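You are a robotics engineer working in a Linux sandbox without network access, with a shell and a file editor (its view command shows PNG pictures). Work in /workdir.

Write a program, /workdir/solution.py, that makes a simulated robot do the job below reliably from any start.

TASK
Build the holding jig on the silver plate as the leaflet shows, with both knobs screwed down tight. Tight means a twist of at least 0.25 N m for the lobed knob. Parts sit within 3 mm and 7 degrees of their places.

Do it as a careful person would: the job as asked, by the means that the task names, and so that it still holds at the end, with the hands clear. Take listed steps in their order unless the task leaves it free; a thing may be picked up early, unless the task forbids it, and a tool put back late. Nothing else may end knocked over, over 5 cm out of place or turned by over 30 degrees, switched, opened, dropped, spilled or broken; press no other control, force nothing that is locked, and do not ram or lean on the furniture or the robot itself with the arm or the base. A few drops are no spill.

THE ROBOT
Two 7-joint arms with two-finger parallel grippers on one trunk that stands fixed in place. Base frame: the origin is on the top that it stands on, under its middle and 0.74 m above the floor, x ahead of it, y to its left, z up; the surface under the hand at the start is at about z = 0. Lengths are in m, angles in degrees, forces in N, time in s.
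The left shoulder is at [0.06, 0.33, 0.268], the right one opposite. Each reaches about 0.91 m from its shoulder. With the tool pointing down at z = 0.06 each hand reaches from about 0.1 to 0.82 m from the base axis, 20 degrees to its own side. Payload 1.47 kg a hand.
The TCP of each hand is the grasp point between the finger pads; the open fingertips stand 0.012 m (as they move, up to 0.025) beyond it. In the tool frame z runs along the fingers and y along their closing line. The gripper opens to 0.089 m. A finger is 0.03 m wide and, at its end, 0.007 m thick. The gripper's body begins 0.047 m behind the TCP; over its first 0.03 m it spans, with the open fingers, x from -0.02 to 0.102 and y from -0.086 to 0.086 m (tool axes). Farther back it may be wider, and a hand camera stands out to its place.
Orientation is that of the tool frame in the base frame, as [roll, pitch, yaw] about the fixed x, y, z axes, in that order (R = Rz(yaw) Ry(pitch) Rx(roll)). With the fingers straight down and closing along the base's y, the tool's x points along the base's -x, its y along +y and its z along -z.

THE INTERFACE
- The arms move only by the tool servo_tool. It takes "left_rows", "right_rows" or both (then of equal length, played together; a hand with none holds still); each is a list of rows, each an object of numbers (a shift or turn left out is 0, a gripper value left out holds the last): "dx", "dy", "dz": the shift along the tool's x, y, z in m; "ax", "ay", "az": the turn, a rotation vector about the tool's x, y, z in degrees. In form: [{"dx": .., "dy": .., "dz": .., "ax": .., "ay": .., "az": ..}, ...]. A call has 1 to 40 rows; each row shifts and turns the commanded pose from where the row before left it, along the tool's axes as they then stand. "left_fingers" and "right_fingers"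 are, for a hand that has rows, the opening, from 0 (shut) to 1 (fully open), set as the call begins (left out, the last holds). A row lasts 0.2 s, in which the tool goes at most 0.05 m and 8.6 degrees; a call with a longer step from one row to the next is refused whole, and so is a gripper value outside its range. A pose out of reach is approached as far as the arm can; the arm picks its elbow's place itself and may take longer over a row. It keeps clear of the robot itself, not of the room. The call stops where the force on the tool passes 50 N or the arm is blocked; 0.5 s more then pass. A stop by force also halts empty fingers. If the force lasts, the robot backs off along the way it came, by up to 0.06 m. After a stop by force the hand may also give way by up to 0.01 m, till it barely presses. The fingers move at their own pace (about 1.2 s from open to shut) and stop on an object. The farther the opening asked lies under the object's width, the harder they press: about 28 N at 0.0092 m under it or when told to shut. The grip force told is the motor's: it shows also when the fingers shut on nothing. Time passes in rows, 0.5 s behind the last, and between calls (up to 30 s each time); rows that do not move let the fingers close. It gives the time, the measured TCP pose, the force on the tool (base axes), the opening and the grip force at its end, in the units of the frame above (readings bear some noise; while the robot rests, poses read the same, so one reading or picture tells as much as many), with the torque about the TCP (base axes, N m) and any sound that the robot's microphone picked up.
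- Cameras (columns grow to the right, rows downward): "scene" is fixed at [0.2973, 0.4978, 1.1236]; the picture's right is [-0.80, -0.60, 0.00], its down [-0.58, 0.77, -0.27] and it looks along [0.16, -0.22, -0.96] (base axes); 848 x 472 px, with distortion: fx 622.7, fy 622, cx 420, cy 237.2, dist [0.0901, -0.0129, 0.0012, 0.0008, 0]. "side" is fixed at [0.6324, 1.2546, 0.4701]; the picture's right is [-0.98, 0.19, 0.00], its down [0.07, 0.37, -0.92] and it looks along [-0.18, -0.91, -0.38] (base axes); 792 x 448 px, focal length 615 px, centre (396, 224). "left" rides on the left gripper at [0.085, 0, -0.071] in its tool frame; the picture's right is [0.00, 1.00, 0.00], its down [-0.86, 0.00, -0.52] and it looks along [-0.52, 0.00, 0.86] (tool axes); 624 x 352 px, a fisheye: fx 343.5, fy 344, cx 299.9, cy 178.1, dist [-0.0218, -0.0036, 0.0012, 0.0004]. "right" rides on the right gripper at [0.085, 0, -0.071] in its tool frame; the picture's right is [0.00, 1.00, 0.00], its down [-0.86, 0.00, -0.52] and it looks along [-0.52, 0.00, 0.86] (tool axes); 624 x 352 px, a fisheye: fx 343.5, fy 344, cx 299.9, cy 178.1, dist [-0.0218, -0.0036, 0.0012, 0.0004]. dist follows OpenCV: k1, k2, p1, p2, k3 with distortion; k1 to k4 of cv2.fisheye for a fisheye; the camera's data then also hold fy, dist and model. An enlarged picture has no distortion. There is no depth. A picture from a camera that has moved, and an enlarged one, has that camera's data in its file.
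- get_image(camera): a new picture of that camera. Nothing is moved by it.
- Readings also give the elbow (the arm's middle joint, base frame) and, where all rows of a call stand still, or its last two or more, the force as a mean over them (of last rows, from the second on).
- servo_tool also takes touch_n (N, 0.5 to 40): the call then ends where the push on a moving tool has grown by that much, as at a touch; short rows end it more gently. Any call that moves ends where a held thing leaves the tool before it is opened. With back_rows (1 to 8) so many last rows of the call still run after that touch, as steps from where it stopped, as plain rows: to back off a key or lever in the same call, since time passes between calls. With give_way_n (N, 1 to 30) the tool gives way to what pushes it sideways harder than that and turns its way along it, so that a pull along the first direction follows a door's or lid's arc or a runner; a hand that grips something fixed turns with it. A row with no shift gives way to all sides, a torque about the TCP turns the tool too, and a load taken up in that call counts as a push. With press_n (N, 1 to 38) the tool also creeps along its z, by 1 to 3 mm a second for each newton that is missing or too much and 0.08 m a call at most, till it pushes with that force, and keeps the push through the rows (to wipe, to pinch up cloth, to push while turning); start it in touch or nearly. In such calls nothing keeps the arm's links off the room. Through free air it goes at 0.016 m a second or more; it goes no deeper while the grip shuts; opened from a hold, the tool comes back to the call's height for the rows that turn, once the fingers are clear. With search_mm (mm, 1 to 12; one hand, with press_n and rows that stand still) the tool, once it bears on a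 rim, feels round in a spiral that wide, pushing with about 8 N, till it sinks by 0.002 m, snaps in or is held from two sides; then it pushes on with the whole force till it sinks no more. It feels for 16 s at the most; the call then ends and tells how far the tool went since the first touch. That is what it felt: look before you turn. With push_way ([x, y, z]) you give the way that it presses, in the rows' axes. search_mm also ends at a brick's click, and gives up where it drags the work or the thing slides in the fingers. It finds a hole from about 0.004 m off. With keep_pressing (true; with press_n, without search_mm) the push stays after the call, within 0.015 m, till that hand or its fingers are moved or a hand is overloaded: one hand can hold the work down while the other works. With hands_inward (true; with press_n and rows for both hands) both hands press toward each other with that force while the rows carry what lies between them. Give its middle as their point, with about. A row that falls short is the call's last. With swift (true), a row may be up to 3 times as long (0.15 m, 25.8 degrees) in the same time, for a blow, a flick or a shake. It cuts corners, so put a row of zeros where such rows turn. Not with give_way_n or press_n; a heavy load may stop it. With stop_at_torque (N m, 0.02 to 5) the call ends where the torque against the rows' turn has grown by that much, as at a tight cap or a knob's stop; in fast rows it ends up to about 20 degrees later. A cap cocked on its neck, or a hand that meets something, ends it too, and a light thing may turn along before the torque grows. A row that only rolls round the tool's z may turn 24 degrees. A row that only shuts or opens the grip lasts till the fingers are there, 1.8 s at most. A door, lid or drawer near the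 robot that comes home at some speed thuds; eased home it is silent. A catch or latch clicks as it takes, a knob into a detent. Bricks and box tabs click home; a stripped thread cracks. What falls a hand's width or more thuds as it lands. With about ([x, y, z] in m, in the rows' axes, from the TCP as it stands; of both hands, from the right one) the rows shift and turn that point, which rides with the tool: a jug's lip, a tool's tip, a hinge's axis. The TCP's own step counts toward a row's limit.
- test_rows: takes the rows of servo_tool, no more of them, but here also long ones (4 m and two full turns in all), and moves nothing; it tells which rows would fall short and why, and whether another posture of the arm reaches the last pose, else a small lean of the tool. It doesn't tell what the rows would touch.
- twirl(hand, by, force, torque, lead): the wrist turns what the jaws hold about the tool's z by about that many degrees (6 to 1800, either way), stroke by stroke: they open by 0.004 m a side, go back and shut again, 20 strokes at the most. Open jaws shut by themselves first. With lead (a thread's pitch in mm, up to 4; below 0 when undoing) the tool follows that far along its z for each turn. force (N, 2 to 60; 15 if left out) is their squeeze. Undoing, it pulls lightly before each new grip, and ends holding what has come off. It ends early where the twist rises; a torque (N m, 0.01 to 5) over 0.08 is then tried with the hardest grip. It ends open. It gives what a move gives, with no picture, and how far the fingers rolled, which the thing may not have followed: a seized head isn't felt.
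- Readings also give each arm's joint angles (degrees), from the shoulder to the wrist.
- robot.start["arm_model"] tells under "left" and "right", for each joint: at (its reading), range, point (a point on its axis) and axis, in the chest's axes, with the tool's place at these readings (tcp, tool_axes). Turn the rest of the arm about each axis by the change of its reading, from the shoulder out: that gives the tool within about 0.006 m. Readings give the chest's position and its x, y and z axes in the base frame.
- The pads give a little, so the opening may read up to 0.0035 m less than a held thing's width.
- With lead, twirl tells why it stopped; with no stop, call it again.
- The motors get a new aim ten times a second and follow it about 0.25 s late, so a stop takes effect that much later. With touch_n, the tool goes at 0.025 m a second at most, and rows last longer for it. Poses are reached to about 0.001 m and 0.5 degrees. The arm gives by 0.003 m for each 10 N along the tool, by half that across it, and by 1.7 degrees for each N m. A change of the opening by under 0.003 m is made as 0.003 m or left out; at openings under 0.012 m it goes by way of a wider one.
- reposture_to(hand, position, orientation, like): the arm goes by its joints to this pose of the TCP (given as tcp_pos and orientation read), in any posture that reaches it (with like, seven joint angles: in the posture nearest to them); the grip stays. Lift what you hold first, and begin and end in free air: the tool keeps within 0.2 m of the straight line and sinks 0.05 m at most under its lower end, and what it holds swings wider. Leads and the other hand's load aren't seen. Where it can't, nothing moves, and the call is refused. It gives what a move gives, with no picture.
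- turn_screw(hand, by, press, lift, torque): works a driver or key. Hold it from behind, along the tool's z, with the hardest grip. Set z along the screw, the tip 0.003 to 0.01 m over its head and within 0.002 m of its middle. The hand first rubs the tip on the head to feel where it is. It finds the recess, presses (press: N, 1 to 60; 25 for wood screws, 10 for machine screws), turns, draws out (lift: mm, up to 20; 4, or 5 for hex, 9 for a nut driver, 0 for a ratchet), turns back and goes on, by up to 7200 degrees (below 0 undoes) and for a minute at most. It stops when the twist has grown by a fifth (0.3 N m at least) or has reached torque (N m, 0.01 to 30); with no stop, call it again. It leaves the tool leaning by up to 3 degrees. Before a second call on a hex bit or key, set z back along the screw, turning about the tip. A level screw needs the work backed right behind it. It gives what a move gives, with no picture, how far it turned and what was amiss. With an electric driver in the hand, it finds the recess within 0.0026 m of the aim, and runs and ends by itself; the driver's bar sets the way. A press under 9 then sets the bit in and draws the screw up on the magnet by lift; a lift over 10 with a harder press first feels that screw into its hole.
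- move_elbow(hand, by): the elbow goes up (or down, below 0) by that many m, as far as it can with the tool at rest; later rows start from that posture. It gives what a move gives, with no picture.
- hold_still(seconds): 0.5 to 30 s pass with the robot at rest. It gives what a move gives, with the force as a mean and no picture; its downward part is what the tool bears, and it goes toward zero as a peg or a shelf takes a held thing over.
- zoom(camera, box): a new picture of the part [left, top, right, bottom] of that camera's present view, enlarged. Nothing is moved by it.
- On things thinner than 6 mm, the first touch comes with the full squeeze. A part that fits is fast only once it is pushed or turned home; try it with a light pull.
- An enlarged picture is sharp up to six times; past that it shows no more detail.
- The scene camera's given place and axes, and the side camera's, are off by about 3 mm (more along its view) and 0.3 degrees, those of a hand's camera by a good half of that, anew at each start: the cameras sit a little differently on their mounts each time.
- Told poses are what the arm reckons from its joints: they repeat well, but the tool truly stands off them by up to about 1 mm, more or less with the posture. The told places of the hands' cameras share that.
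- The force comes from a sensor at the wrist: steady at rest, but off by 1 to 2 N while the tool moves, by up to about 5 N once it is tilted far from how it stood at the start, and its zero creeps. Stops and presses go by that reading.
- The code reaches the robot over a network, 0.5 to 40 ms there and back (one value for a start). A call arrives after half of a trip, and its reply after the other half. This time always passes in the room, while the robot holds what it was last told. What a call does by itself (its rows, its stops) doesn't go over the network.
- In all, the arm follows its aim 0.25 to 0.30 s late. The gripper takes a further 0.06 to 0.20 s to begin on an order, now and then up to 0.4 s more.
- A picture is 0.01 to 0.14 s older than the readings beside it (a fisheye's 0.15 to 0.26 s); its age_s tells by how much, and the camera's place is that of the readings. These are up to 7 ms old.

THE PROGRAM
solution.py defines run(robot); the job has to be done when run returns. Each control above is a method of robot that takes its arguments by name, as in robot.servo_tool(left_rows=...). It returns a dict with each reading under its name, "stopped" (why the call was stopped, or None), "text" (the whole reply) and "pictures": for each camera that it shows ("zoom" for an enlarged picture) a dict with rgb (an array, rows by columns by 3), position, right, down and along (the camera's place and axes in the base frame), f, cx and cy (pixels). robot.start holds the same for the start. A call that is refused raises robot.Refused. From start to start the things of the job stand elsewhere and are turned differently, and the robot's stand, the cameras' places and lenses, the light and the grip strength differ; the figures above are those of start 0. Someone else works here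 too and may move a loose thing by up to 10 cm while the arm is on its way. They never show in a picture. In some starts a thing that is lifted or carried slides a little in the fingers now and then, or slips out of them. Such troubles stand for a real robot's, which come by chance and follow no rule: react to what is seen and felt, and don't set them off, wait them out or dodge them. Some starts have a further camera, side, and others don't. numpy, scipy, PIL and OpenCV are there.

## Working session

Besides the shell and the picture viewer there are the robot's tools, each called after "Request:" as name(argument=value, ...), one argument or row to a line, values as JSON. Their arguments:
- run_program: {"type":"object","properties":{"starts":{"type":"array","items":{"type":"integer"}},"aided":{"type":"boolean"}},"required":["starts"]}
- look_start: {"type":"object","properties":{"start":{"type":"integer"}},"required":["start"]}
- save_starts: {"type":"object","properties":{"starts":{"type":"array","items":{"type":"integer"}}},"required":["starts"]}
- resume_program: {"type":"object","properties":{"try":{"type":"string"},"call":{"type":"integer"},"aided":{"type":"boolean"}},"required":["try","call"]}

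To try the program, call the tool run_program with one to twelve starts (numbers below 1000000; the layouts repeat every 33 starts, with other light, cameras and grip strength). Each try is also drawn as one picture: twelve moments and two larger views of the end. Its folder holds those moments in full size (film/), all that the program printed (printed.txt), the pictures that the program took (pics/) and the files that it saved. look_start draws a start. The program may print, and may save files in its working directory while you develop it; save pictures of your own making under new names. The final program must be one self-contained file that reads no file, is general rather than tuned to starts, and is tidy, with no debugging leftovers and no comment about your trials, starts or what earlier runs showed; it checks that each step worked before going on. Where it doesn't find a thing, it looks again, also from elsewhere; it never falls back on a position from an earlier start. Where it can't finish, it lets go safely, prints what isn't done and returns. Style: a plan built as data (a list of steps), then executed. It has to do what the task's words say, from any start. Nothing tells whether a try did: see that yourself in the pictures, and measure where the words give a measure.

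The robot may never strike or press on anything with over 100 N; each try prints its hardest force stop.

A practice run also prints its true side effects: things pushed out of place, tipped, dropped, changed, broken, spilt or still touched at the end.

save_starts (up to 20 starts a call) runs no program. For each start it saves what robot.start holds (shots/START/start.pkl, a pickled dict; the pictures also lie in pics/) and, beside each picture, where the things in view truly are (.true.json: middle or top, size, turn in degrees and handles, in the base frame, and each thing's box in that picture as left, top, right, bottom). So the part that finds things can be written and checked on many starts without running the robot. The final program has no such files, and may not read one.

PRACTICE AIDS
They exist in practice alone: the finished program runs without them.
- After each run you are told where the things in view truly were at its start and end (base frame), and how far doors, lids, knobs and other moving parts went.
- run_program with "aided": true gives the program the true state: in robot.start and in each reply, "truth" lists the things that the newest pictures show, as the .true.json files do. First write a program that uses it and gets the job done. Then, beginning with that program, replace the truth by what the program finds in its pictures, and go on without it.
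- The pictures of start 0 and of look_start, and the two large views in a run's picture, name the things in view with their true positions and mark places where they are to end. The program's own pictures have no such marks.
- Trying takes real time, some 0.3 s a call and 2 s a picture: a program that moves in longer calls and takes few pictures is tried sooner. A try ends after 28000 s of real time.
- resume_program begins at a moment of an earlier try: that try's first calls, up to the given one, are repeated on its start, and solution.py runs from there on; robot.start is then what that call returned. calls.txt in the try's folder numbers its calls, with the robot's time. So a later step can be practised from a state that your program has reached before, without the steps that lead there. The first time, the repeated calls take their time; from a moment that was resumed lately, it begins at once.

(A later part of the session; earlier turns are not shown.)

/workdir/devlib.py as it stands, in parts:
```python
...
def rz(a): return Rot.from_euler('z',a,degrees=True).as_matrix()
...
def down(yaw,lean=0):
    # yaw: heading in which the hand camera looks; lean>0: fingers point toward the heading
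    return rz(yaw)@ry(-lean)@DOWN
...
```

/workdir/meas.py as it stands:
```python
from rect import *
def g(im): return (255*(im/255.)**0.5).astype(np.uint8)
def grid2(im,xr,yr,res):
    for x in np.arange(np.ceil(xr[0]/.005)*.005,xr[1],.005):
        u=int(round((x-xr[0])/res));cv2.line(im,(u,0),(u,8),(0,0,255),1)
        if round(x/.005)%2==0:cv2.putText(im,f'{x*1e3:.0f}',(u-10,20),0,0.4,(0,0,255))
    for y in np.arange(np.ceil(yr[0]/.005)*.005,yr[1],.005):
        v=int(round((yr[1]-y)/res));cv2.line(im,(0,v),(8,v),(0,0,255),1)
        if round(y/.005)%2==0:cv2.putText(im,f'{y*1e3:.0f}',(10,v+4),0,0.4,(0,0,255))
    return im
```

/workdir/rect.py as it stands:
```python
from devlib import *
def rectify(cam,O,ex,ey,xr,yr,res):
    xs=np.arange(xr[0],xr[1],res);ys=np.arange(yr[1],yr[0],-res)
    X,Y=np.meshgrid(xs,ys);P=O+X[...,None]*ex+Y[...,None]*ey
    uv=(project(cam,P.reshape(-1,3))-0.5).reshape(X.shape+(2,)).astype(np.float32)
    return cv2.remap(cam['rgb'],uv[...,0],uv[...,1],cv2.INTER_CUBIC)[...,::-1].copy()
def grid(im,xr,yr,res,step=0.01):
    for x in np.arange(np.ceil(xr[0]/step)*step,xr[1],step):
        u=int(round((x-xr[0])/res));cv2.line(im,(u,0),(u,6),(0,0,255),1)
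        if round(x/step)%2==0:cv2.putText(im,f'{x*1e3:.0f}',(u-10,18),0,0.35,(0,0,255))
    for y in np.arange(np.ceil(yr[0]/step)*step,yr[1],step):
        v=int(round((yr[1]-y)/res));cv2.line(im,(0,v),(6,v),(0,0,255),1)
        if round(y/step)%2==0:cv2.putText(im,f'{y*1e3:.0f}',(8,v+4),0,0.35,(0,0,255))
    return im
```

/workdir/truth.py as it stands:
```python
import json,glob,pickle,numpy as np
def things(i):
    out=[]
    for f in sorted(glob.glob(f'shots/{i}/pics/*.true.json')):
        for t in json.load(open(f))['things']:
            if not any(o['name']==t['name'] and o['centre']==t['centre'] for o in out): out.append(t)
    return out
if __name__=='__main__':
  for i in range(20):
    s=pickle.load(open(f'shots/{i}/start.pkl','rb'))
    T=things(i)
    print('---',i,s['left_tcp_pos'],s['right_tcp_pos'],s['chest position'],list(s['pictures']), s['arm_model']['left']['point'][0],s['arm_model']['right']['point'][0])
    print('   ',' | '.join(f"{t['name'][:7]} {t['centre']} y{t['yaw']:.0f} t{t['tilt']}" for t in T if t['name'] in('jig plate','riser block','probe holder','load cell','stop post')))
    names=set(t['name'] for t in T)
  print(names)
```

View /workdir/v/a.png

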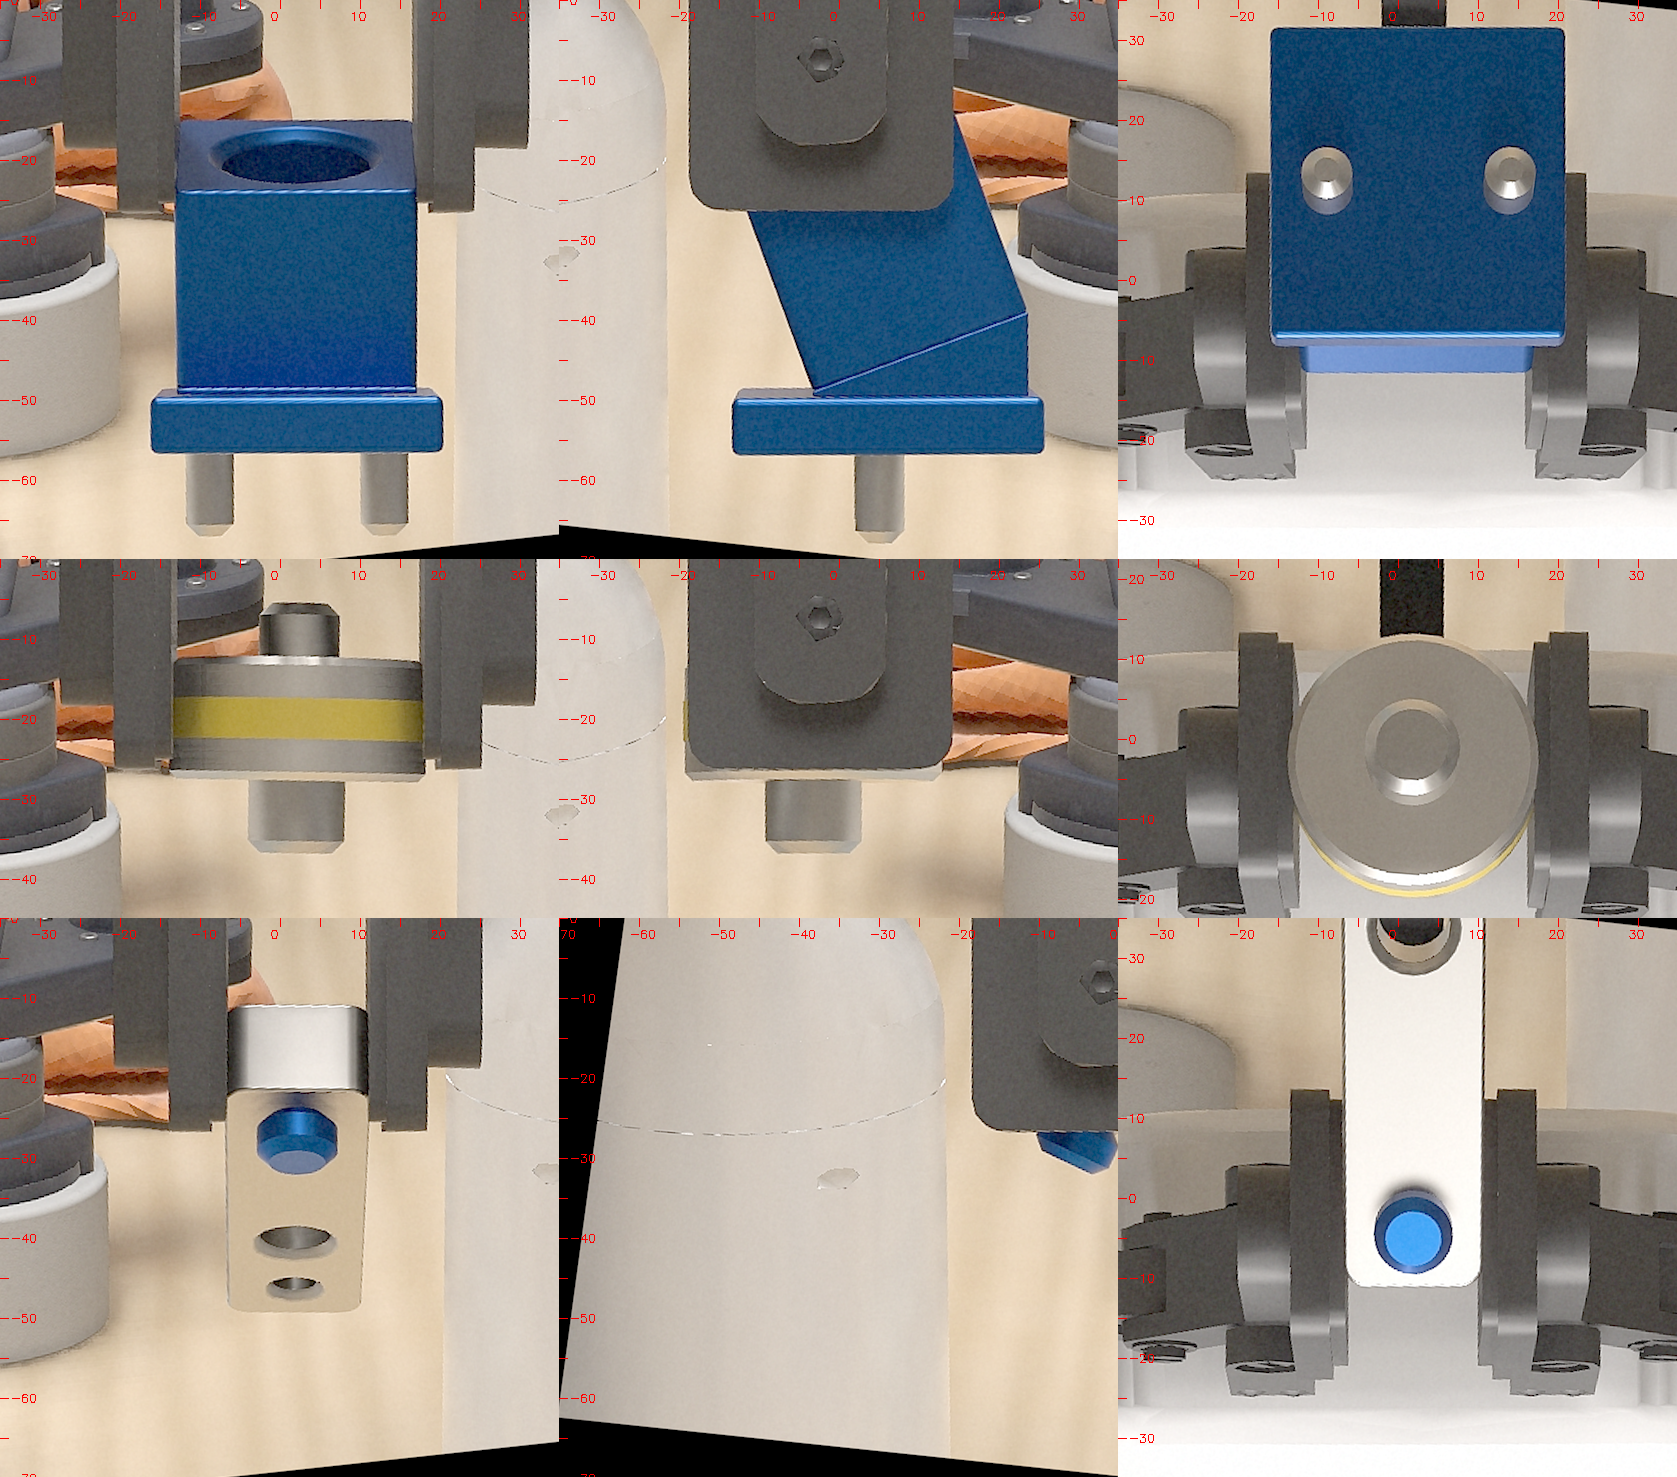

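```bash
cd /workdir; mkdir -p src; cat > src/a_geometry.py <<'E'
"""Builds the holding jig on the silver plate, in the order of the leaflet.

Every thing on the bench has a small solid model.  Models are fitted to the edges in the hand
camera's pictures, grasps and paths are checked against a height map made of the same models,
and parts are seated by feel.  The left arm does the work; the right arm keeps out of its way.
"""
from dataclasses import dataclass, field
from functools import cached_property
from itertools import product

import cv2
import numpy as np
from scipy.optimize import least_squares
from scipy.spatial import ConvexHull
from scipy.spatial.transform import Rotation

MM = 0.001
UP = np.array([0.0, 0.0, 1.0])


class Setback(Exception):
    """A step did not work out and may be tried again."""


# ---------------------------------------------------------------------------------------------
# Poses (4 x 4 matrices) and solid models
# ---------------------------------------------------------------------------------------------

def shift(x=0.0, y=0.0, z=0.0):
    pose = np.eye(4)
    pose[:3, 3] = x, y, z
    return pose


def at(x=0.0, y=0.0, z=0.0):
    """A shift given in millimetres."""
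    return shift(x * MM, y * MM, z * MM)


def spin(rotation_vector):
    pose = np.eye(4)
    pose[:3, :3] = cv2.Rodrigues(np.asarray(rotation_vector, float))[0]
    return pose


def turn(axis, degrees):
    return spin(np.eye(3)["xyz".index(axis)] * np.radians(degrees))


def inverse(pose):
    result = np.eye(4)
    result[:3, :3] = pose[:3, :3].T
    result[:3, 3] = -pose[:3, :3].T @ pose[:3, 3]
    return result


def carry(pose, points):
    return np.asarray(points) @ pose[:3, :3].T + pose[:3, 3]


def unit(vectors):
    vectors = np.asarray(vectors, float)
    return vectors / (np.linalg.norm(vectors, axis=-1, keepdims=True) + 1e-12)


def angle_between(a, b):
    return np.degrees(np.arccos(np.clip(unit(a) @ unit(b), -1.0, 1.0)))


def rotation_between(a, b):
    """Rotation vector (radians, in a's axes) that turns pose a into pose b."""
    return Rotation.from_matrix(a[:3, :3].T @ b[:3, :3]).as_rotvec()


def nudge(pose, pivot, step):
    """The pose shifted by step[:3] and turned by step[3:] about a point."""
    return shift(*(pivot + step[:3])) @ spin(step[3:]) @ shift(*-pivot) @ pose


def spread(starts, ends, spacing):
    """Points along line segments, and for each point the index of its segment."""
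    counts = np.maximum(1, np.round(np.linalg.norm(ends - starts, axis=1) / spacing)).astype(int)
    index = np.repeat(np.arange(len(starts)), counts)
    along = (np.arange(len(index)) - (np.cumsum(counts) - counts)[index] + 0.5) / counts[index]
    return starts[index] + along[:, None] * (ends - starts)[index], index


class Solid:
    """A nearly convex body, skinned over a stack of rings that are given in millimetres."""

    def __init__(self, rings, colour, pose=np.eye(4)):
        self.rings = carry(pose, np.asarray(rings, float) * MM)
        self.colour = colour
        self.corners = self.rings.reshape(-1, 3)
        hull = ConvexHull(self.corners)
        self.planes = np.unique(hull.equations.round(6), axis=0)
        self.volume = hull.volume
        self.centre = (self.corners.min(0) + self.corners.max(0)) / 2
        self.radius = np.linalg.norm(self.corners - self.centre, axis=1).max()

    def segments(self):
        """The mesh's edges: starts, ends, and the normals of the faces on either side."""
        rings, middle = self.rings, self.corners.mean(0)
        ahead = np.roll(rings, -1, axis=1)
        sides = unit(np.cross(ahead[1:] - rings[:-1], rings[1:] - ahead[:-1]))
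        sides *= np.sign(np.sum(sides * (rings[1:] - middle), axis=-1, keepdims=True))
        cap = unit(np.cross(rings[0], ahead[0]).sum(0))
        cap = np.broadcast_to(cap * np.sign(cap @ (rings[0].mean(0) - middle)), rings[:1].shape)
        faces = np.concatenate([cap, sides, -cap])
        pairs = ((rings, rings[:-1]), (ahead, rings[1:]), (faces[:-1], sides),
                 (faces[1:], np.roll(sides, 1, axis=1)))
        return [np.concatenate(pair).reshape(-1, 3) for pair in pairs]

    def skin(self, spacing):
        """Points all over the surface."""
        rings = self.rings
        stack = np.concatenate([rings[:1] * 0 + rings[0].mean(0), rings,
                                rings[:1] * 0 + rings[-1].mean(0)])
        loops = []
        for a, b in zip(stack[:-1], stack[1:]):
            count = int(np.linalg.norm(b - a, axis=1).max() / spacing) + 2
            loops.extend(np.linspace(a, b, count))
        loops = np.array(loops)
        points = spread(loops.reshape(-1, 3), np.roll(loops, -1, axis=1).reshape(-1, 3), spacing)[0]
        points = np.vstack([self.corners, points])
        return points[np.unique(np.round(points / (0.7 * spacing)), axis=0, return_index=True)[1]]

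    def crossed(self, origins, rays, first=0.0, last=1.0):
        """Which of the lines origin + t * ray run through the solid for first < t < last."""
        depth = origins @ self.planes[:, :3].T + self.planes[:, 3] + 0.2 * MM
        rate = rays @ self.planes[:, :3].T
        t = -depth / np.where(np.abs(rate) < 1e-12, 1e-12, rate)
        enter = np.where(rate <= -1e-12, t, first).max(1, initial=first)
        leave = np.where(rate > -1e-12, t, last).min(1, initial=last)
        return enter < leave


def circle(radius, z, count=32):
    angles = np.arange(count) * 2 * np.pi / count
    return np.c_[radius * np.cos(angles), radius * np.sin(angles), np.full(count, float(z))]


def lathe(profile, colour, pose=np.eye(4), count=32):
    """A turned solid from (radius, height) pairs."""
    return Solid([circle(radius, z, count) for radius, z in profile], colour, pose)


def slab(outline, low, high, colour, pose=np.eye(4)):
    """A polygon in the xy plane, drawn out from one height to another."""
    return Solid([[(x, y, z) for x, y in outline] for z in (low, high)], colour, pose)


def block(xs, ys, zs, colour, pose=np.eye(4)):
    outline = [(xs[0], ys[0]), (xs[1], ys[0]), (xs[1], ys[1]), (xs[0], ys[1])]
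    return slab(outline, *zs, colour, pose)


def pin(radius, x=0.0, length=11.0):
    """A steel dowel under a part's foot."""
    profile = [(radius - 1.3, -length), (radius, 1.4 - length), (radius, 0)]
    return lathe(profile, "metal", at(x), 16)


def bore(radius, chamfer, pose):
    """The rims of a hole that opens along the z axis of a pose."""
    rims = [circle(radius + chamfer, 0), circle(radius, -chamfer)]
    return [(carry(pose, rim * MM), pose[:3, 2]) for rim in rims[:2 if chamfer else 1]]


class Model:
    """Solids and hole rims, with points along their edges for matching to pictures."""

    def __init__(self, solids, rims=(), spacing=1.5 * MM):
        self.solids = solids
        self.corners = np.vstack([solid.corners for solid in solids])
        self.centre = (self.corners.min(0) + self.corners.max(0)) / 2
        self.radius = np.linalg.norm(self.corners - self.centre, axis=1).max()
        groups = [solid.segments() for solid in solids]
        groups += [[rim, np.roll(rim, -1, axis=0)] + [np.tile(normal, (len(rim), 1))] * 2
                   for rim, normal in rims]
        owner = np.concatenate([np.full(len(group[0]), i) for i, group in enumerate(groups)])
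        starts, ends, left, right = (np.vstack(column) for column in zip(*groups))
        self.points, index = spread(starts, ends, spacing)
        self.tangents = unit(ends - starts)[index]
        self.left, self.right, self.owner = left[index], right[index], owner[index]
        self.is_rim = self.owner >= len(solids)
        self.is_crease = np.sum(self.left * self.right, axis=1) < np.cos(np.radians(28))
        length = np.linalg.norm(ends - starts, axis=1) / np.bincount(index)
        self.share = np.minimum(length[index] / spacing, 1.0)

    @cached_property
    def skin(self):
        return np.vstack([solid.skin(3 * MM) for solid in self.solids])

    def hides(self, points, rays, first=0.0, last=1.0, owner=None):
        """Which lines of sight (in the model's frame) the solids block, but for a point's own."""
        hidden = np.zeros(len(points), bool)
        directions = unit(rays)
        for i, solid in enumerate(self.solids):
            near = np.linalg.norm(np.cross(solid.centre - points, directions), axis=1) < solid.radius
            near &= ~hidden if owner is None else ~hidden & (owner != i)
            if near.any():
                hidden[near] = solid.crossed(points[near], rays[near], first, last)
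        return hidden


@dataclass(eq=False)
class Thing:
    """A model at a pose in the base frame."""
    model: Model
    pose: np.ndarray
    name: str = ""

    @property
    def centre(self):
        return carry(self.pose, self.model.centre)

    def hides(self, points, eye):
        back = inverse(self.pose)
        points = carry(back, points)
        return self.model.hides(points, carry(back, eye) - points)

E
cat > src/c_vision.py <<'E'

# ---------------------------------------------------------------------------------------------
# Pictures, and fitting models to them
# ---------------------------------------------------------------------------------------------

class Camera:
    """Where a camera stands (x right, y down, z along its view) and how its lens draws."""

    def __init__(self, picture, pose=None):
        if pose is None:
            axes = np.column_stack([picture[key] for key in ("right", "down", "along")])
            pose = shift(*picture["position"])
            pose[:3, :3] = Rotation.from_matrix(axes).as_matrix()
        self.pose = pose
        self.picture = picture
        self.focal = np.array([picture["f"], picture.get("fy", picture["f"])], float)
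        self.middle = np.array([picture["cx"], picture["cy"]], float)
        self.size = np.array(picture["rgb"].shape[1::-1])

    @property
    def eye(self):
        return self.pose[:3, 3]

    def project(self, points):
        local = (np.asarray(points) - self.eye) @ self.pose[:3, :3]
        lens = self.picture.get("model")
        if lens == "fisheye":
            off_axis = np.hypot(local[..., 0], local[..., 1]) + 1e-12
            angle = np.arctan2(off_axis, local[..., 2])
            bent = angle * np.polyval([*self.picture["dist"][::-1], 1], np.minimum(angle, 1.3) ** 2)
            return local[..., :2] * (bent / off_axis)[..., None] * self.focal + self.middle
        flat = local[..., :2] / np.maximum(local[..., 2:], 1e-3)
        if lens is not None:
            k1, k2, p1, p2, k3 = self.picture["dist"]
            x, y = flat[..., 0], flat[..., 1]
            r2 = np.minimum(x * x + y * y, 2.0)
            gain = 1 + r2 * (k1 + r2 * (k2 + r2 * k3))
            flat = np.stack([x * gain + 2 * p1 * x * y + p2 * (r2 + 2 * x * x),
                             y * gain + p1 * (r2 + 2 * y * y) + 2 * p2 * x * y], axis=-1)
        return flat * self.focal + self.middle

    def shows(self, pixels, border=2):
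        return np.all((pixels > border) & (pixels < self.size - border), axis=-1)

    def pixels_per_metre(self, point):
        return self.focal[0] / np.linalg.norm(point - self.eye)


def sample(image, pixels):
    """Image values at pixel places (a grid of them), zero outside."""
    grid = (pixels - 0.5).astype(np.float32)
    return cv2.remap(image, grid[..., 0], grid[..., 1], cv2.INTER_LINEAR)


def ramp(values, low, high):
    return np.clip((values - low) / (high - low), 0.0, 1.0)


def blueness(rgb):
    return ramp((rgb[..., 2] - rgb[..., 0]) / (rgb[..., 2] + rgb[..., 0] + 12), 0.10, 0.26)


DIRECTIONS = 8
COLOUR_MAPS = {"blue": DIRECTIONS, "black": DIRECTIONS + 2, "pale": DIRECTIONS + 4}


class View(Camera):
    """A picture, with the things that were in front of the camera when it was taken."""

    def __init__(self, picture, pose=None, screens=()):
        super().__init__(picture, pose)
        self.screens = list(screens)
        self.rgb = picture["rgb"].astype(np.float32)
        self.level = max(float(np.percentile(self.rgb.mean(2), 70)), 30.0)
        self.tone = np.log(self.rgb / self.level + 0.2)

    def maps(self, scale):
        """Shrunken maps of edges by direction, then of each colour and its absence."""
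        def shrunk(image):
            return cv2.resize(image, None, fx=scale, fy=scale, interpolation=cv2.INTER_AREA)

        tone, rgb = cv2.GaussianBlur(shrunk(self.tone), (0, 0), 0.6), shrunk(self.rgb)
        gx, gy = (cv2.Sobel(tone, cv2.CV_32F, *order, scale=0.125) for order in ((1, 0), (0, 1)))
        strength = np.sqrt(np.mean(gx * gx + gy * gy, axis=2)) + 1e-6
        layers = []
        for angle in np.arange(DIRECTIONS) * np.pi / DIRECTIONS:
            across = np.sqrt(np.mean((gx * np.cos(angle) + gy * np.sin(angle)) ** 2, axis=2))
            edge = (across / strength) ** 6 * strength / (strength + 0.05)
            layers.append(cv2.GaussianBlur(edge.astype(np.float32), (0, 0), 0.7))
        blue = blueness(rgb)
        black = ramp(rgb.mean(2) / self.level, 0.62, 0.42) * (1 - blue)
        pale = 1 - np.maximum(blue, black)
        return np.array(layers + [blue, 1 - blue, black, 1 - black, pale, 1 - pale], np.float32)


@dataclass
class Edges:
    """The edge points of a model that a view shows."""
    index: np.ndarray
    points: np.ndarray
    pixels: np.ndarray
    normals: np.ndarray
    outline: np.ndarray
    weights: np.ndarray


def visible_edges(model, pose, view, screens=(), every=1):
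    eye = carry(inverse(pose), view.eye)
    rays = eye - model.points
    left, right = (np.einsum("ij,ij->i", rays, n) > 0 for n in (model.left, model.right))
    index = np.flatnonzero((left != right) | (left & (model.is_crease | model.is_rim)))[::every]
    index = index[view.shows(view.project(carry(pose, model.points[index])), 4)]
    index = index[~model.hides(model.points[index], rays[index], owner=model.owner[index])]
    for screen in (*view.screens, *screens):
        index = index[~screen.hides(carry(pose, model.points[index]), view.eye)]
    local = model.points[index]
    outward = unit(np.cross(model.tangents[index], rays[index]))
    outward *= np.where(np.einsum("ij,ij->i", outward, model.left[index] + model.right[index]) < 0,
                        -1.0, 1.0)[:, None]
    beside = local + 1.2 * MM * outward
    outline = (left != right)[index] & ~model.hides(beside, eye - beside, first=-1.0)
    points = carry(pose, local)
    pixels = view.project(points)
    along = unit(view.project(carry(pose, local + 0.1 * MM * model.tangents[index])) - pixels)
    normals = along[:, ::-1] * (1, -1)
    normals *= np.where(np.sum(normals * (view.project(carry(pose, beside)) - pixels), 1) < 0,
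                        -1.0, 1.0)[:, None]
    foreshortened = np.linalg.norm(np.cross(model.tangents[index], unit(rays[index])), axis=1)
    weights = np.where(outline, 1.0, np.where(model.is_rim[index], 0.8, 0.4))
    return Edges(index, points, pixels, normals, outline,
                 weights * model.share[index] * foreshortened)


def template(model, edges, pixels_per_mm):
    """Pixel places, map numbers and weights that say what a model looks like in a view."""
    angle = np.arctan2(edges.normals[:, 1], edges.normals[:, 0])
    places, layers = [edges.pixels], [np.round(angle / np.pi * DIRECTIONS).astype(int) % DIRECTIONS]
    weights = [edges.weights]
    colours = np.array([solid.colour for solid in model.solids] + [""])
    colours = colours[np.minimum(model.owner[edges.index], len(model.solids))]
    for colour, layer in COLOUR_MAPS.items():
        chosen = edges.outline & (colours == colour)
        sides = ((-1.5, 0), (-4.0, 0), (2.0, 1)) if colour != "pale" else ((-2.0, 0),)
        for reach, absent in sides:
            places.append(edges.pixels[chosen] + edges.normals[chosen] * reach * pixels_per_mm)
            layers.append(np.full(chosen.sum(), layer + absent))
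            weights.append(edges.weights[chosen] * (0.5 if absent else 0.25))
    return np.vstack(places), np.concatenate(layers), np.concatenate(weights)


def search(model, views, poses, offsets, screens=(), grain=1.0 * MM, keep=1, every=1):
    """Tries every pose at every offset, and returns the best as (score, pose) pairs."""
    scores = np.zeros((len(poses), len(offsets)))
    totals = np.zeros(len(poses))
    centre = carry(poses[0], model.centre)
    for view in views:
        density = view.pixels_per_metre(centre)
        scale = min(1.0, 1.0 / (density * grain))
        moves = np.round((view.project(centre + offsets) - view.project(centre)) * scale).astype(int)
        moves, back = np.unique(moves, axis=0, return_inverse=True)
        pad = int(np.abs(moves).max() + 5 * MM * density * scale) + 2
        maps = np.pad(view.maps(scale), ((0, 0), (pad, pad), (pad, pad)))
        _, height, width = maps.shape
        steps = moves[:, 1] * width + moves[:, 0]
        for i, pose in enumerate(poses):
            edges = visible_edges(model, pose, view, screens, every)
            places, layers, weights = template(model, edges, density * MM)
            column, row = (np.floor(places * scale).astype(int) + pad).T
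            cells = (layers * height + row) * width + column
            scores[i] += (maps.ravel()[steps[:, None] + cells] @ weights)[back.ravel()]
            totals[i] += weights.sum()
    scores /= totals[:, None] + 8.0 / every
    best = scores.argmax(1)
    order = np.argsort(-scores.max(1))[:keep]
    return [(scores[i, best[i]], shift(*offsets[best[i]]) @ poses[i]) for i in order]


def find_edges(view, edges, reach):
    """For each edge point: how far off (pixels) the picture's edge lies, and how clear it is."""
    if not len(edges.pixels):
        return np.zeros(0), np.zeros(0)
    density = view.pixels_per_metre(edges.points.mean(0))
    step = max(0.5, reach * density / 10)
    offsets = np.arange(-14, 15) * step
    across = edges.pixels[:, None] + offsets[None, :, None] * edges.normals[:, None]
    along = edges.normals[:, None, ::-1] * (1, -1) * max(1.0, 0.3 * MM * density)
    profile = np.mean([sample(view.tone, across + k * along) for k in (-1.5, -0.5, 0.5, 1.5)], 0)
    profile = cv2.GaussianBlur(profile, (7, 1), max(0.7, 0.8 / step))
    slope = np.sqrt(np.mean((profile[:, 4:] - profile[:, :-4]) ** 2, axis=2))
    slope[~view.shows(across[:, 2:-2], 2 + 2 * step)] = 0
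    before, middle, after = slope[:, :-2], slope[:, 1:-1], slope[:, 2:]
    offsets = offsets[3:-3]
    merit = np.sqrt(middle) * ((middle >= before) & (middle > after))
    best = (merit * np.exp(-0.5 * (offsets / (6 * step)) ** 2)).argmax(1)
    rows = np.arange(len(best))
    a, b, c = before[rows, best], middle[rows, best], after[rows, best]
    fine = np.clip((a - c) / (2 * np.minimum(a - 2 * b + c, -1e-6)), -0.5, 0.5)
    return offsets[best] + fine * step, ramp(b, 0.04, 0.2) * (merit[rows, best] > 0)


def freedom(millimetres, degrees, frame=np.eye(4)):
    """How firmly a fit is tied to its first guess, from the leeway along a frame's axes."""
    leeway = np.r_[np.multiply(millimetres, MM), np.radians(degrees)]
    axes = np.kron(np.eye(2), frame[:3, :3])
    return axes @ np.diag(leeway ** -2.0) @ axes.T


def fit(things, views, ties, screens=(), reaches=(2.5, 1.5, 1.0, 0.7, 0.5), guess=None):
    """Moves things, as one rigid body, onto the edges in the views; returns that motion.

    The motion is tied to none at all; its search may begin at a guess.
    """
    pivot = np.mean([thing.centre for thing in things], axis=0)
    state = np.zeros(6)
    if guess is not None:
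        state = np.r_[carry(guess, pivot) - pivot, rotation_between(np.eye(4), guess)]
    for reach in reaches:
        rows, misses, weights = [], [], []
        motion = nudge(np.eye(4), pivot, state)
        moved = [Thing(thing.model, motion @ thing.pose) for thing in things]
        for view, thing in product(views, moved):
            others = [other for other in moved if other is not thing]
            edges = visible_edges(thing.model, thing.pose, view, (*screens, *others))
            offsets, clarity = find_edges(view, edges, reach * MM)
            slopes = np.column_stack([
                np.sum((view.project(edges.points + 1e-5 * axis) - edges.pixels) * edges.normals, 1)
                for axis in np.eye(3)]) / 1e-5
            density = np.linalg.norm(slopes, axis=1)
            slopes /= density[:, None]
            rows.append(np.c_[slopes, np.cross(edges.points - pivot - state[:3], slopes)])
            misses.append(offsets / density)
            weights.append(edges.weights * clarity)
        rows, misses, weights = np.vstack(rows), np.concatenate(misses), np.concatenate(weights)
        weights *= 30 * len(views) / max(weights.sum(), 30 * len(views)) / (0.2 * MM) ** 2
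        step = np.zeros(6)
        for _ in range(5):
            robust = weights / (1 + ((misses - rows @ step) / (0.35 * reach * MM)) ** 2) ** 2
            step = np.linalg.solve(rows.T * robust @ rows + ties, rows.T * robust @ misses - ties @ state)
        state += step
    return nudge(np.eye(4), pivot, state)


def agreement(thing, views, screens=()):
    """The share of a thing's edges and colours that the views bear out, from 0 to 1."""
    found = total = 0.0
    for view in views:
        edges = visible_edges(thing.model, thing.pose, view, screens)
        density = view.pixels_per_metre(thing.centre)
        offsets, clarity = find_edges(view, edges, 1.0 * MM)
        close = np.exp(-0.5 * (offsets / max(0.45 * MM * density, 0.7)) ** 2)
        places, layers, weights = template(thing.model, edges, density * MM)
        count = len(offsets)
        cells = np.clip(places[count:] * 0.5, 0, view.size // 2 - 1).astype(int)
        colours = view.half_maps[layers[count:], cells[:, 1], cells[:, 0]]
        found += weights @ np.r_[close * clarity, colours]
        total += weights.sum()
    return found / (total + 8.0)

E
python3 - <<'E'
import re
p='/workdir/src/c_vision.py';s=open(p).read()
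s=s.replace('''    def maps(self, scale):''','''    @cached_property
    def half_maps(self):
        return self.maps(0.5)

    def maps(self, scale):''')
open(p,'w').write(s)
E
cat > t.py <<'E'
from meas import *
import json,PIL.Image
def load(p):
    c=json.load(open(p+'.json'));c={k:(np.array(v) if isinstance(v,list) else v) for k,v in c.items()};c['rgb']=np.array(PIL.Image.open(p+'.png').convert('RGB'));return c
res=0.0003;xr=(-.12,.12);yr=(-.03,.18);ims=[]
for n,h,ax in(('006',79,1),('011',79,1),('017',-11,0)):
    s=load(f'runs/003_start0/pics/{n}_zoom');R=down(h)
    xr=(-.095,.095) if ax else (-.07,.12)
    ims.append(grid(g(rectify(s,np.array([.42,.62,.15]),R[:,ax],-R[:,2],xr,yr,res)),xr,yr,res))
top=np.hstack(ims)
ims=[]
for i in (8,10,13):
    s=pickle.load(open(f'shots/{i}/start.pkl','rb'))['pictures']['scene']
    xr=(-.3,1.1);yr=(-.5,.9);res=0.00221
    im=rectify(s,np.zeros(3),np.array([1.,0,0]),np.array([0,1.,0]),xr,yr,res);ims.append(grid(im,xr,yr,res,0.05))
b=np.hstack(ims);w=min(b.shape[1],top.shape[1])
cv2.imwrite('v/a.png',np.vstack([top[:,:w],b[:,:w]]))
E
python3 t.py
```

```text
(no output)
```

View /workdir/v/a.png

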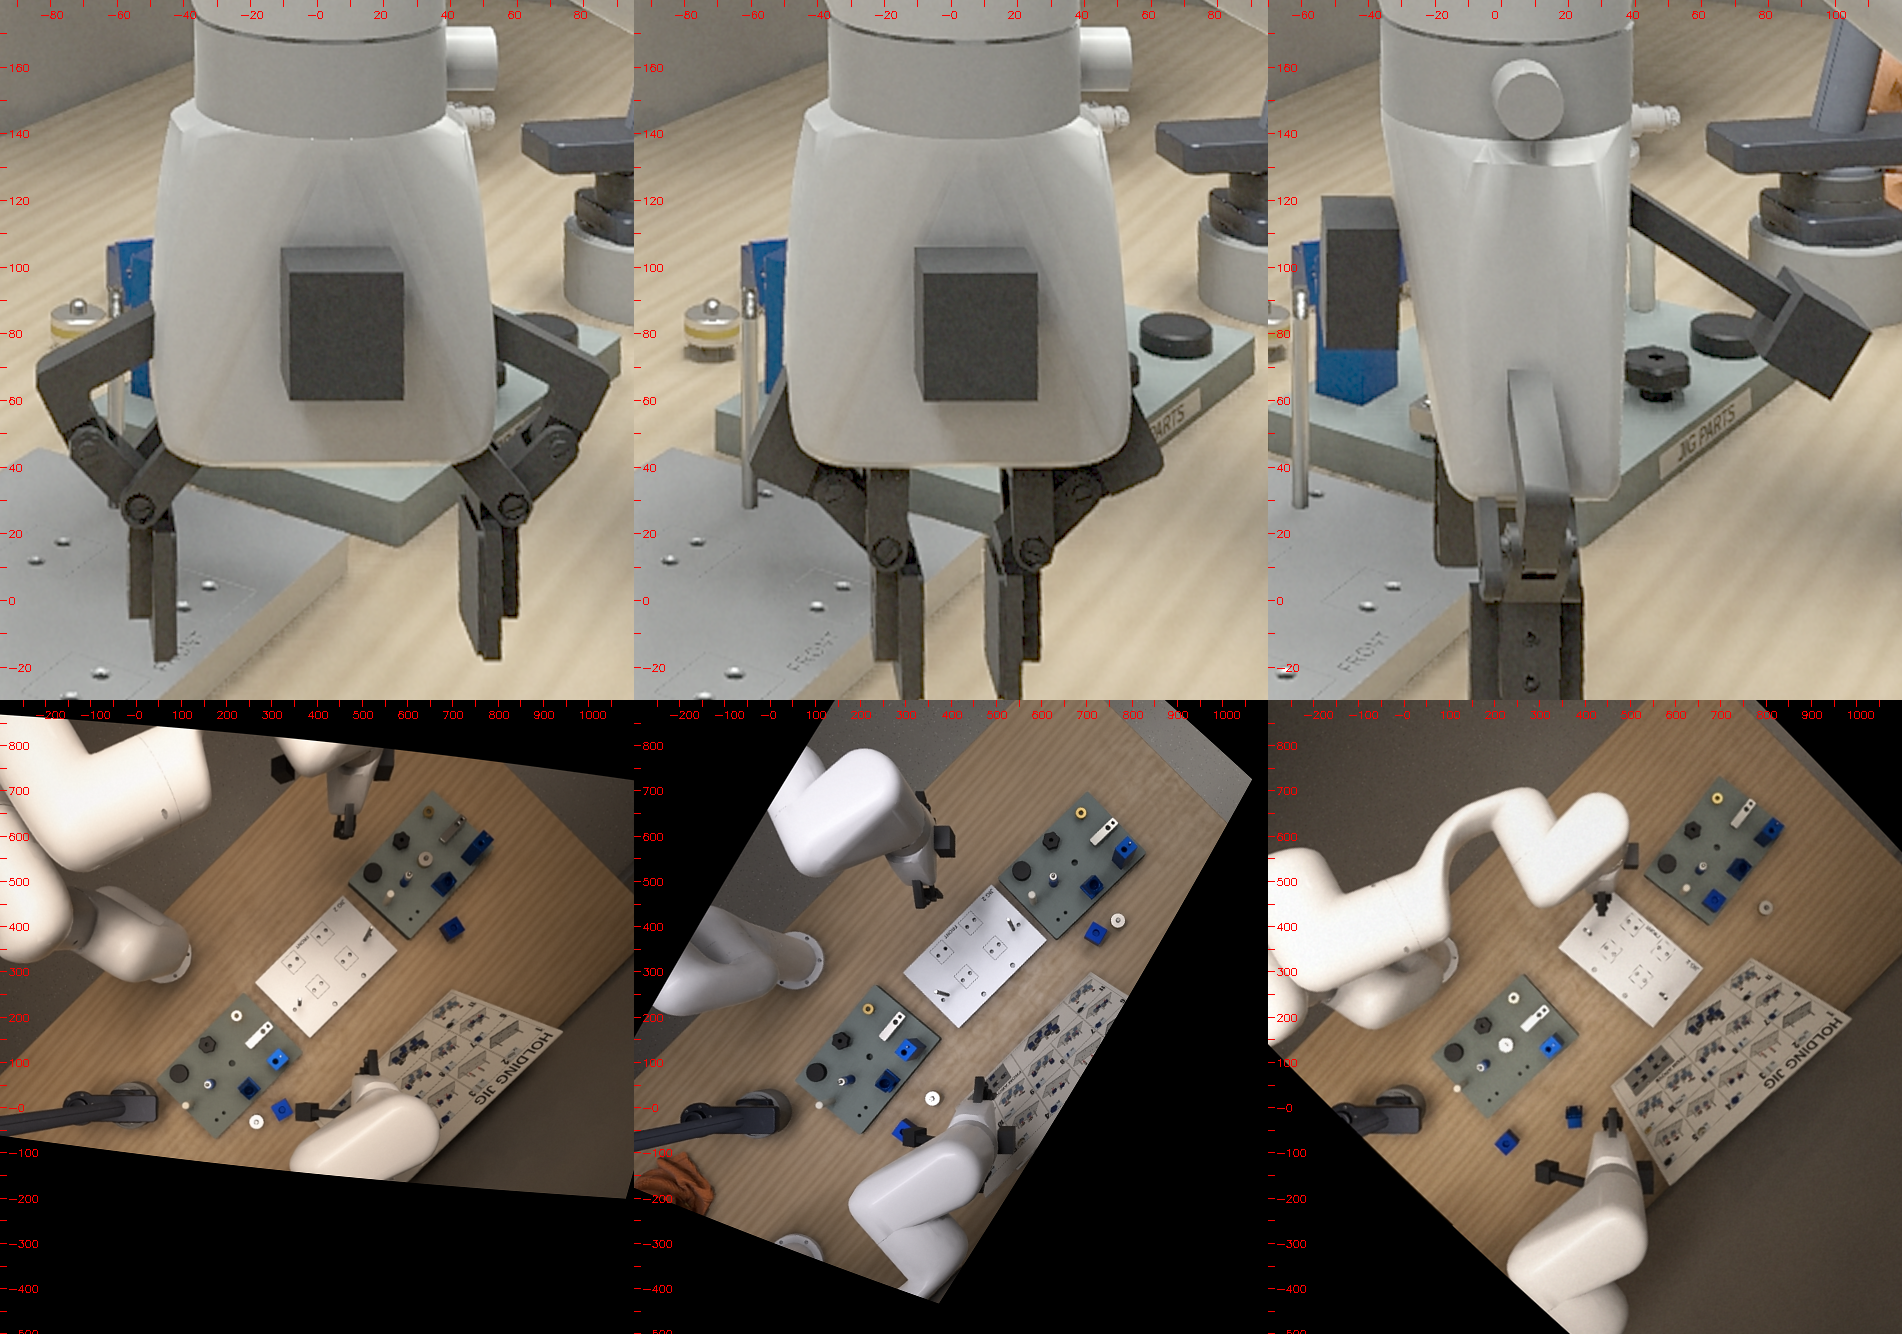

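```bash
cd /workdir; cat > t.py <<'E'
from devlib import *
from scipy.optimize import least_squares
s=pickle.load(open('shots/0/start.pkl','rb'))['pictures']
P=[]
for a,b in [((230,36),(125.5,110)),((496.5,5.5),(304.5,77)),((494,160),(362.5,208)),((275.5,186),(218,290))]:
    r=least_squares(lambda p:np.r_[project(s['scene'],p)[0]-a,project(s['side'],p)[0]-b],[.6,.1,.1]);P.append(r.x);print(r.x.round(4),r.cost)
P=np.array(P);print(np.linalg.norm(P-np.roll(P,1,0),axis=1));d=P[0]-P[3];print(np.degrees(np.arctan2(np.hypot(*d[:2]),d[2])))
# trunk, from the side picture, on the plane y=0
import json,PIL.Image
from meas import *
ims=[]
for i in (2,3,8):
    c=pickle.load(open(f'shots/{i}/start.pkl','rb'))['pictures']['side'];xr=(-.25,.15);yr=(-.05,.4);res=0.001
    ims.append(grid(g(rectify(c,np.zeros(3),np.array([1.,0,0]),np.array([0,0,1.]),xr,yr,res)),xr,yr,res,0.025))
cv2.imwrite('v/a.png',np.hstack(ims))
import truth
for i in range(20):
    T=truth.things(i);post=[t for t in T if t['name']=='stop post']
    for p in post:
        R=rz(p['yaw']);o=''
        for t in T:
            d=R.T@(np.array(t['centre'])-p['centre'])*1e3+[123,0,0]
            if abs(d[0])<135 and abs(d[1])<90 and abs(t['yaw']-p['yaw'])<1.5 and t['name'] in('riser block','probe holder','clamp tower','clamp arm'):o+=f"{t['name'][-5:]} {d[0]:.0f},{d[1]:.0f} "
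        if i in(6,8,13,14,17,19):print(i,o)
E
python3 t.py
```

```text
[0.87   0.2214 0.2677] 1.9503623652360205
[ 0.5737 -0.0737  0.2647] 1.4576310000359944
[0.4676 0.0328 0.0008] 0.18169843857054913
[ 0.7575  0.329  -0.0059] 49.4513289268672
[0.31477006 0.41812856 0.30367176 0.41449103]
29.646017126067978
6 older 13,66 tower -77,67 p arm -85,2 
6 
8 older 11,64 tower -78,65 p arm -85,-1 
8 older 11,65 
13 block 100,64 older 12,66 tower -78,68 p arm -86,2 
13 
14 older 11,65 tower -78,67 p arm -85,1 
14 block 101,65 
17 block 99,64 tower -79,64 p arm -86,-1 
17 older 12,65 
19 tower -78,68 p arm -86,2 
19 block 100,65 
```

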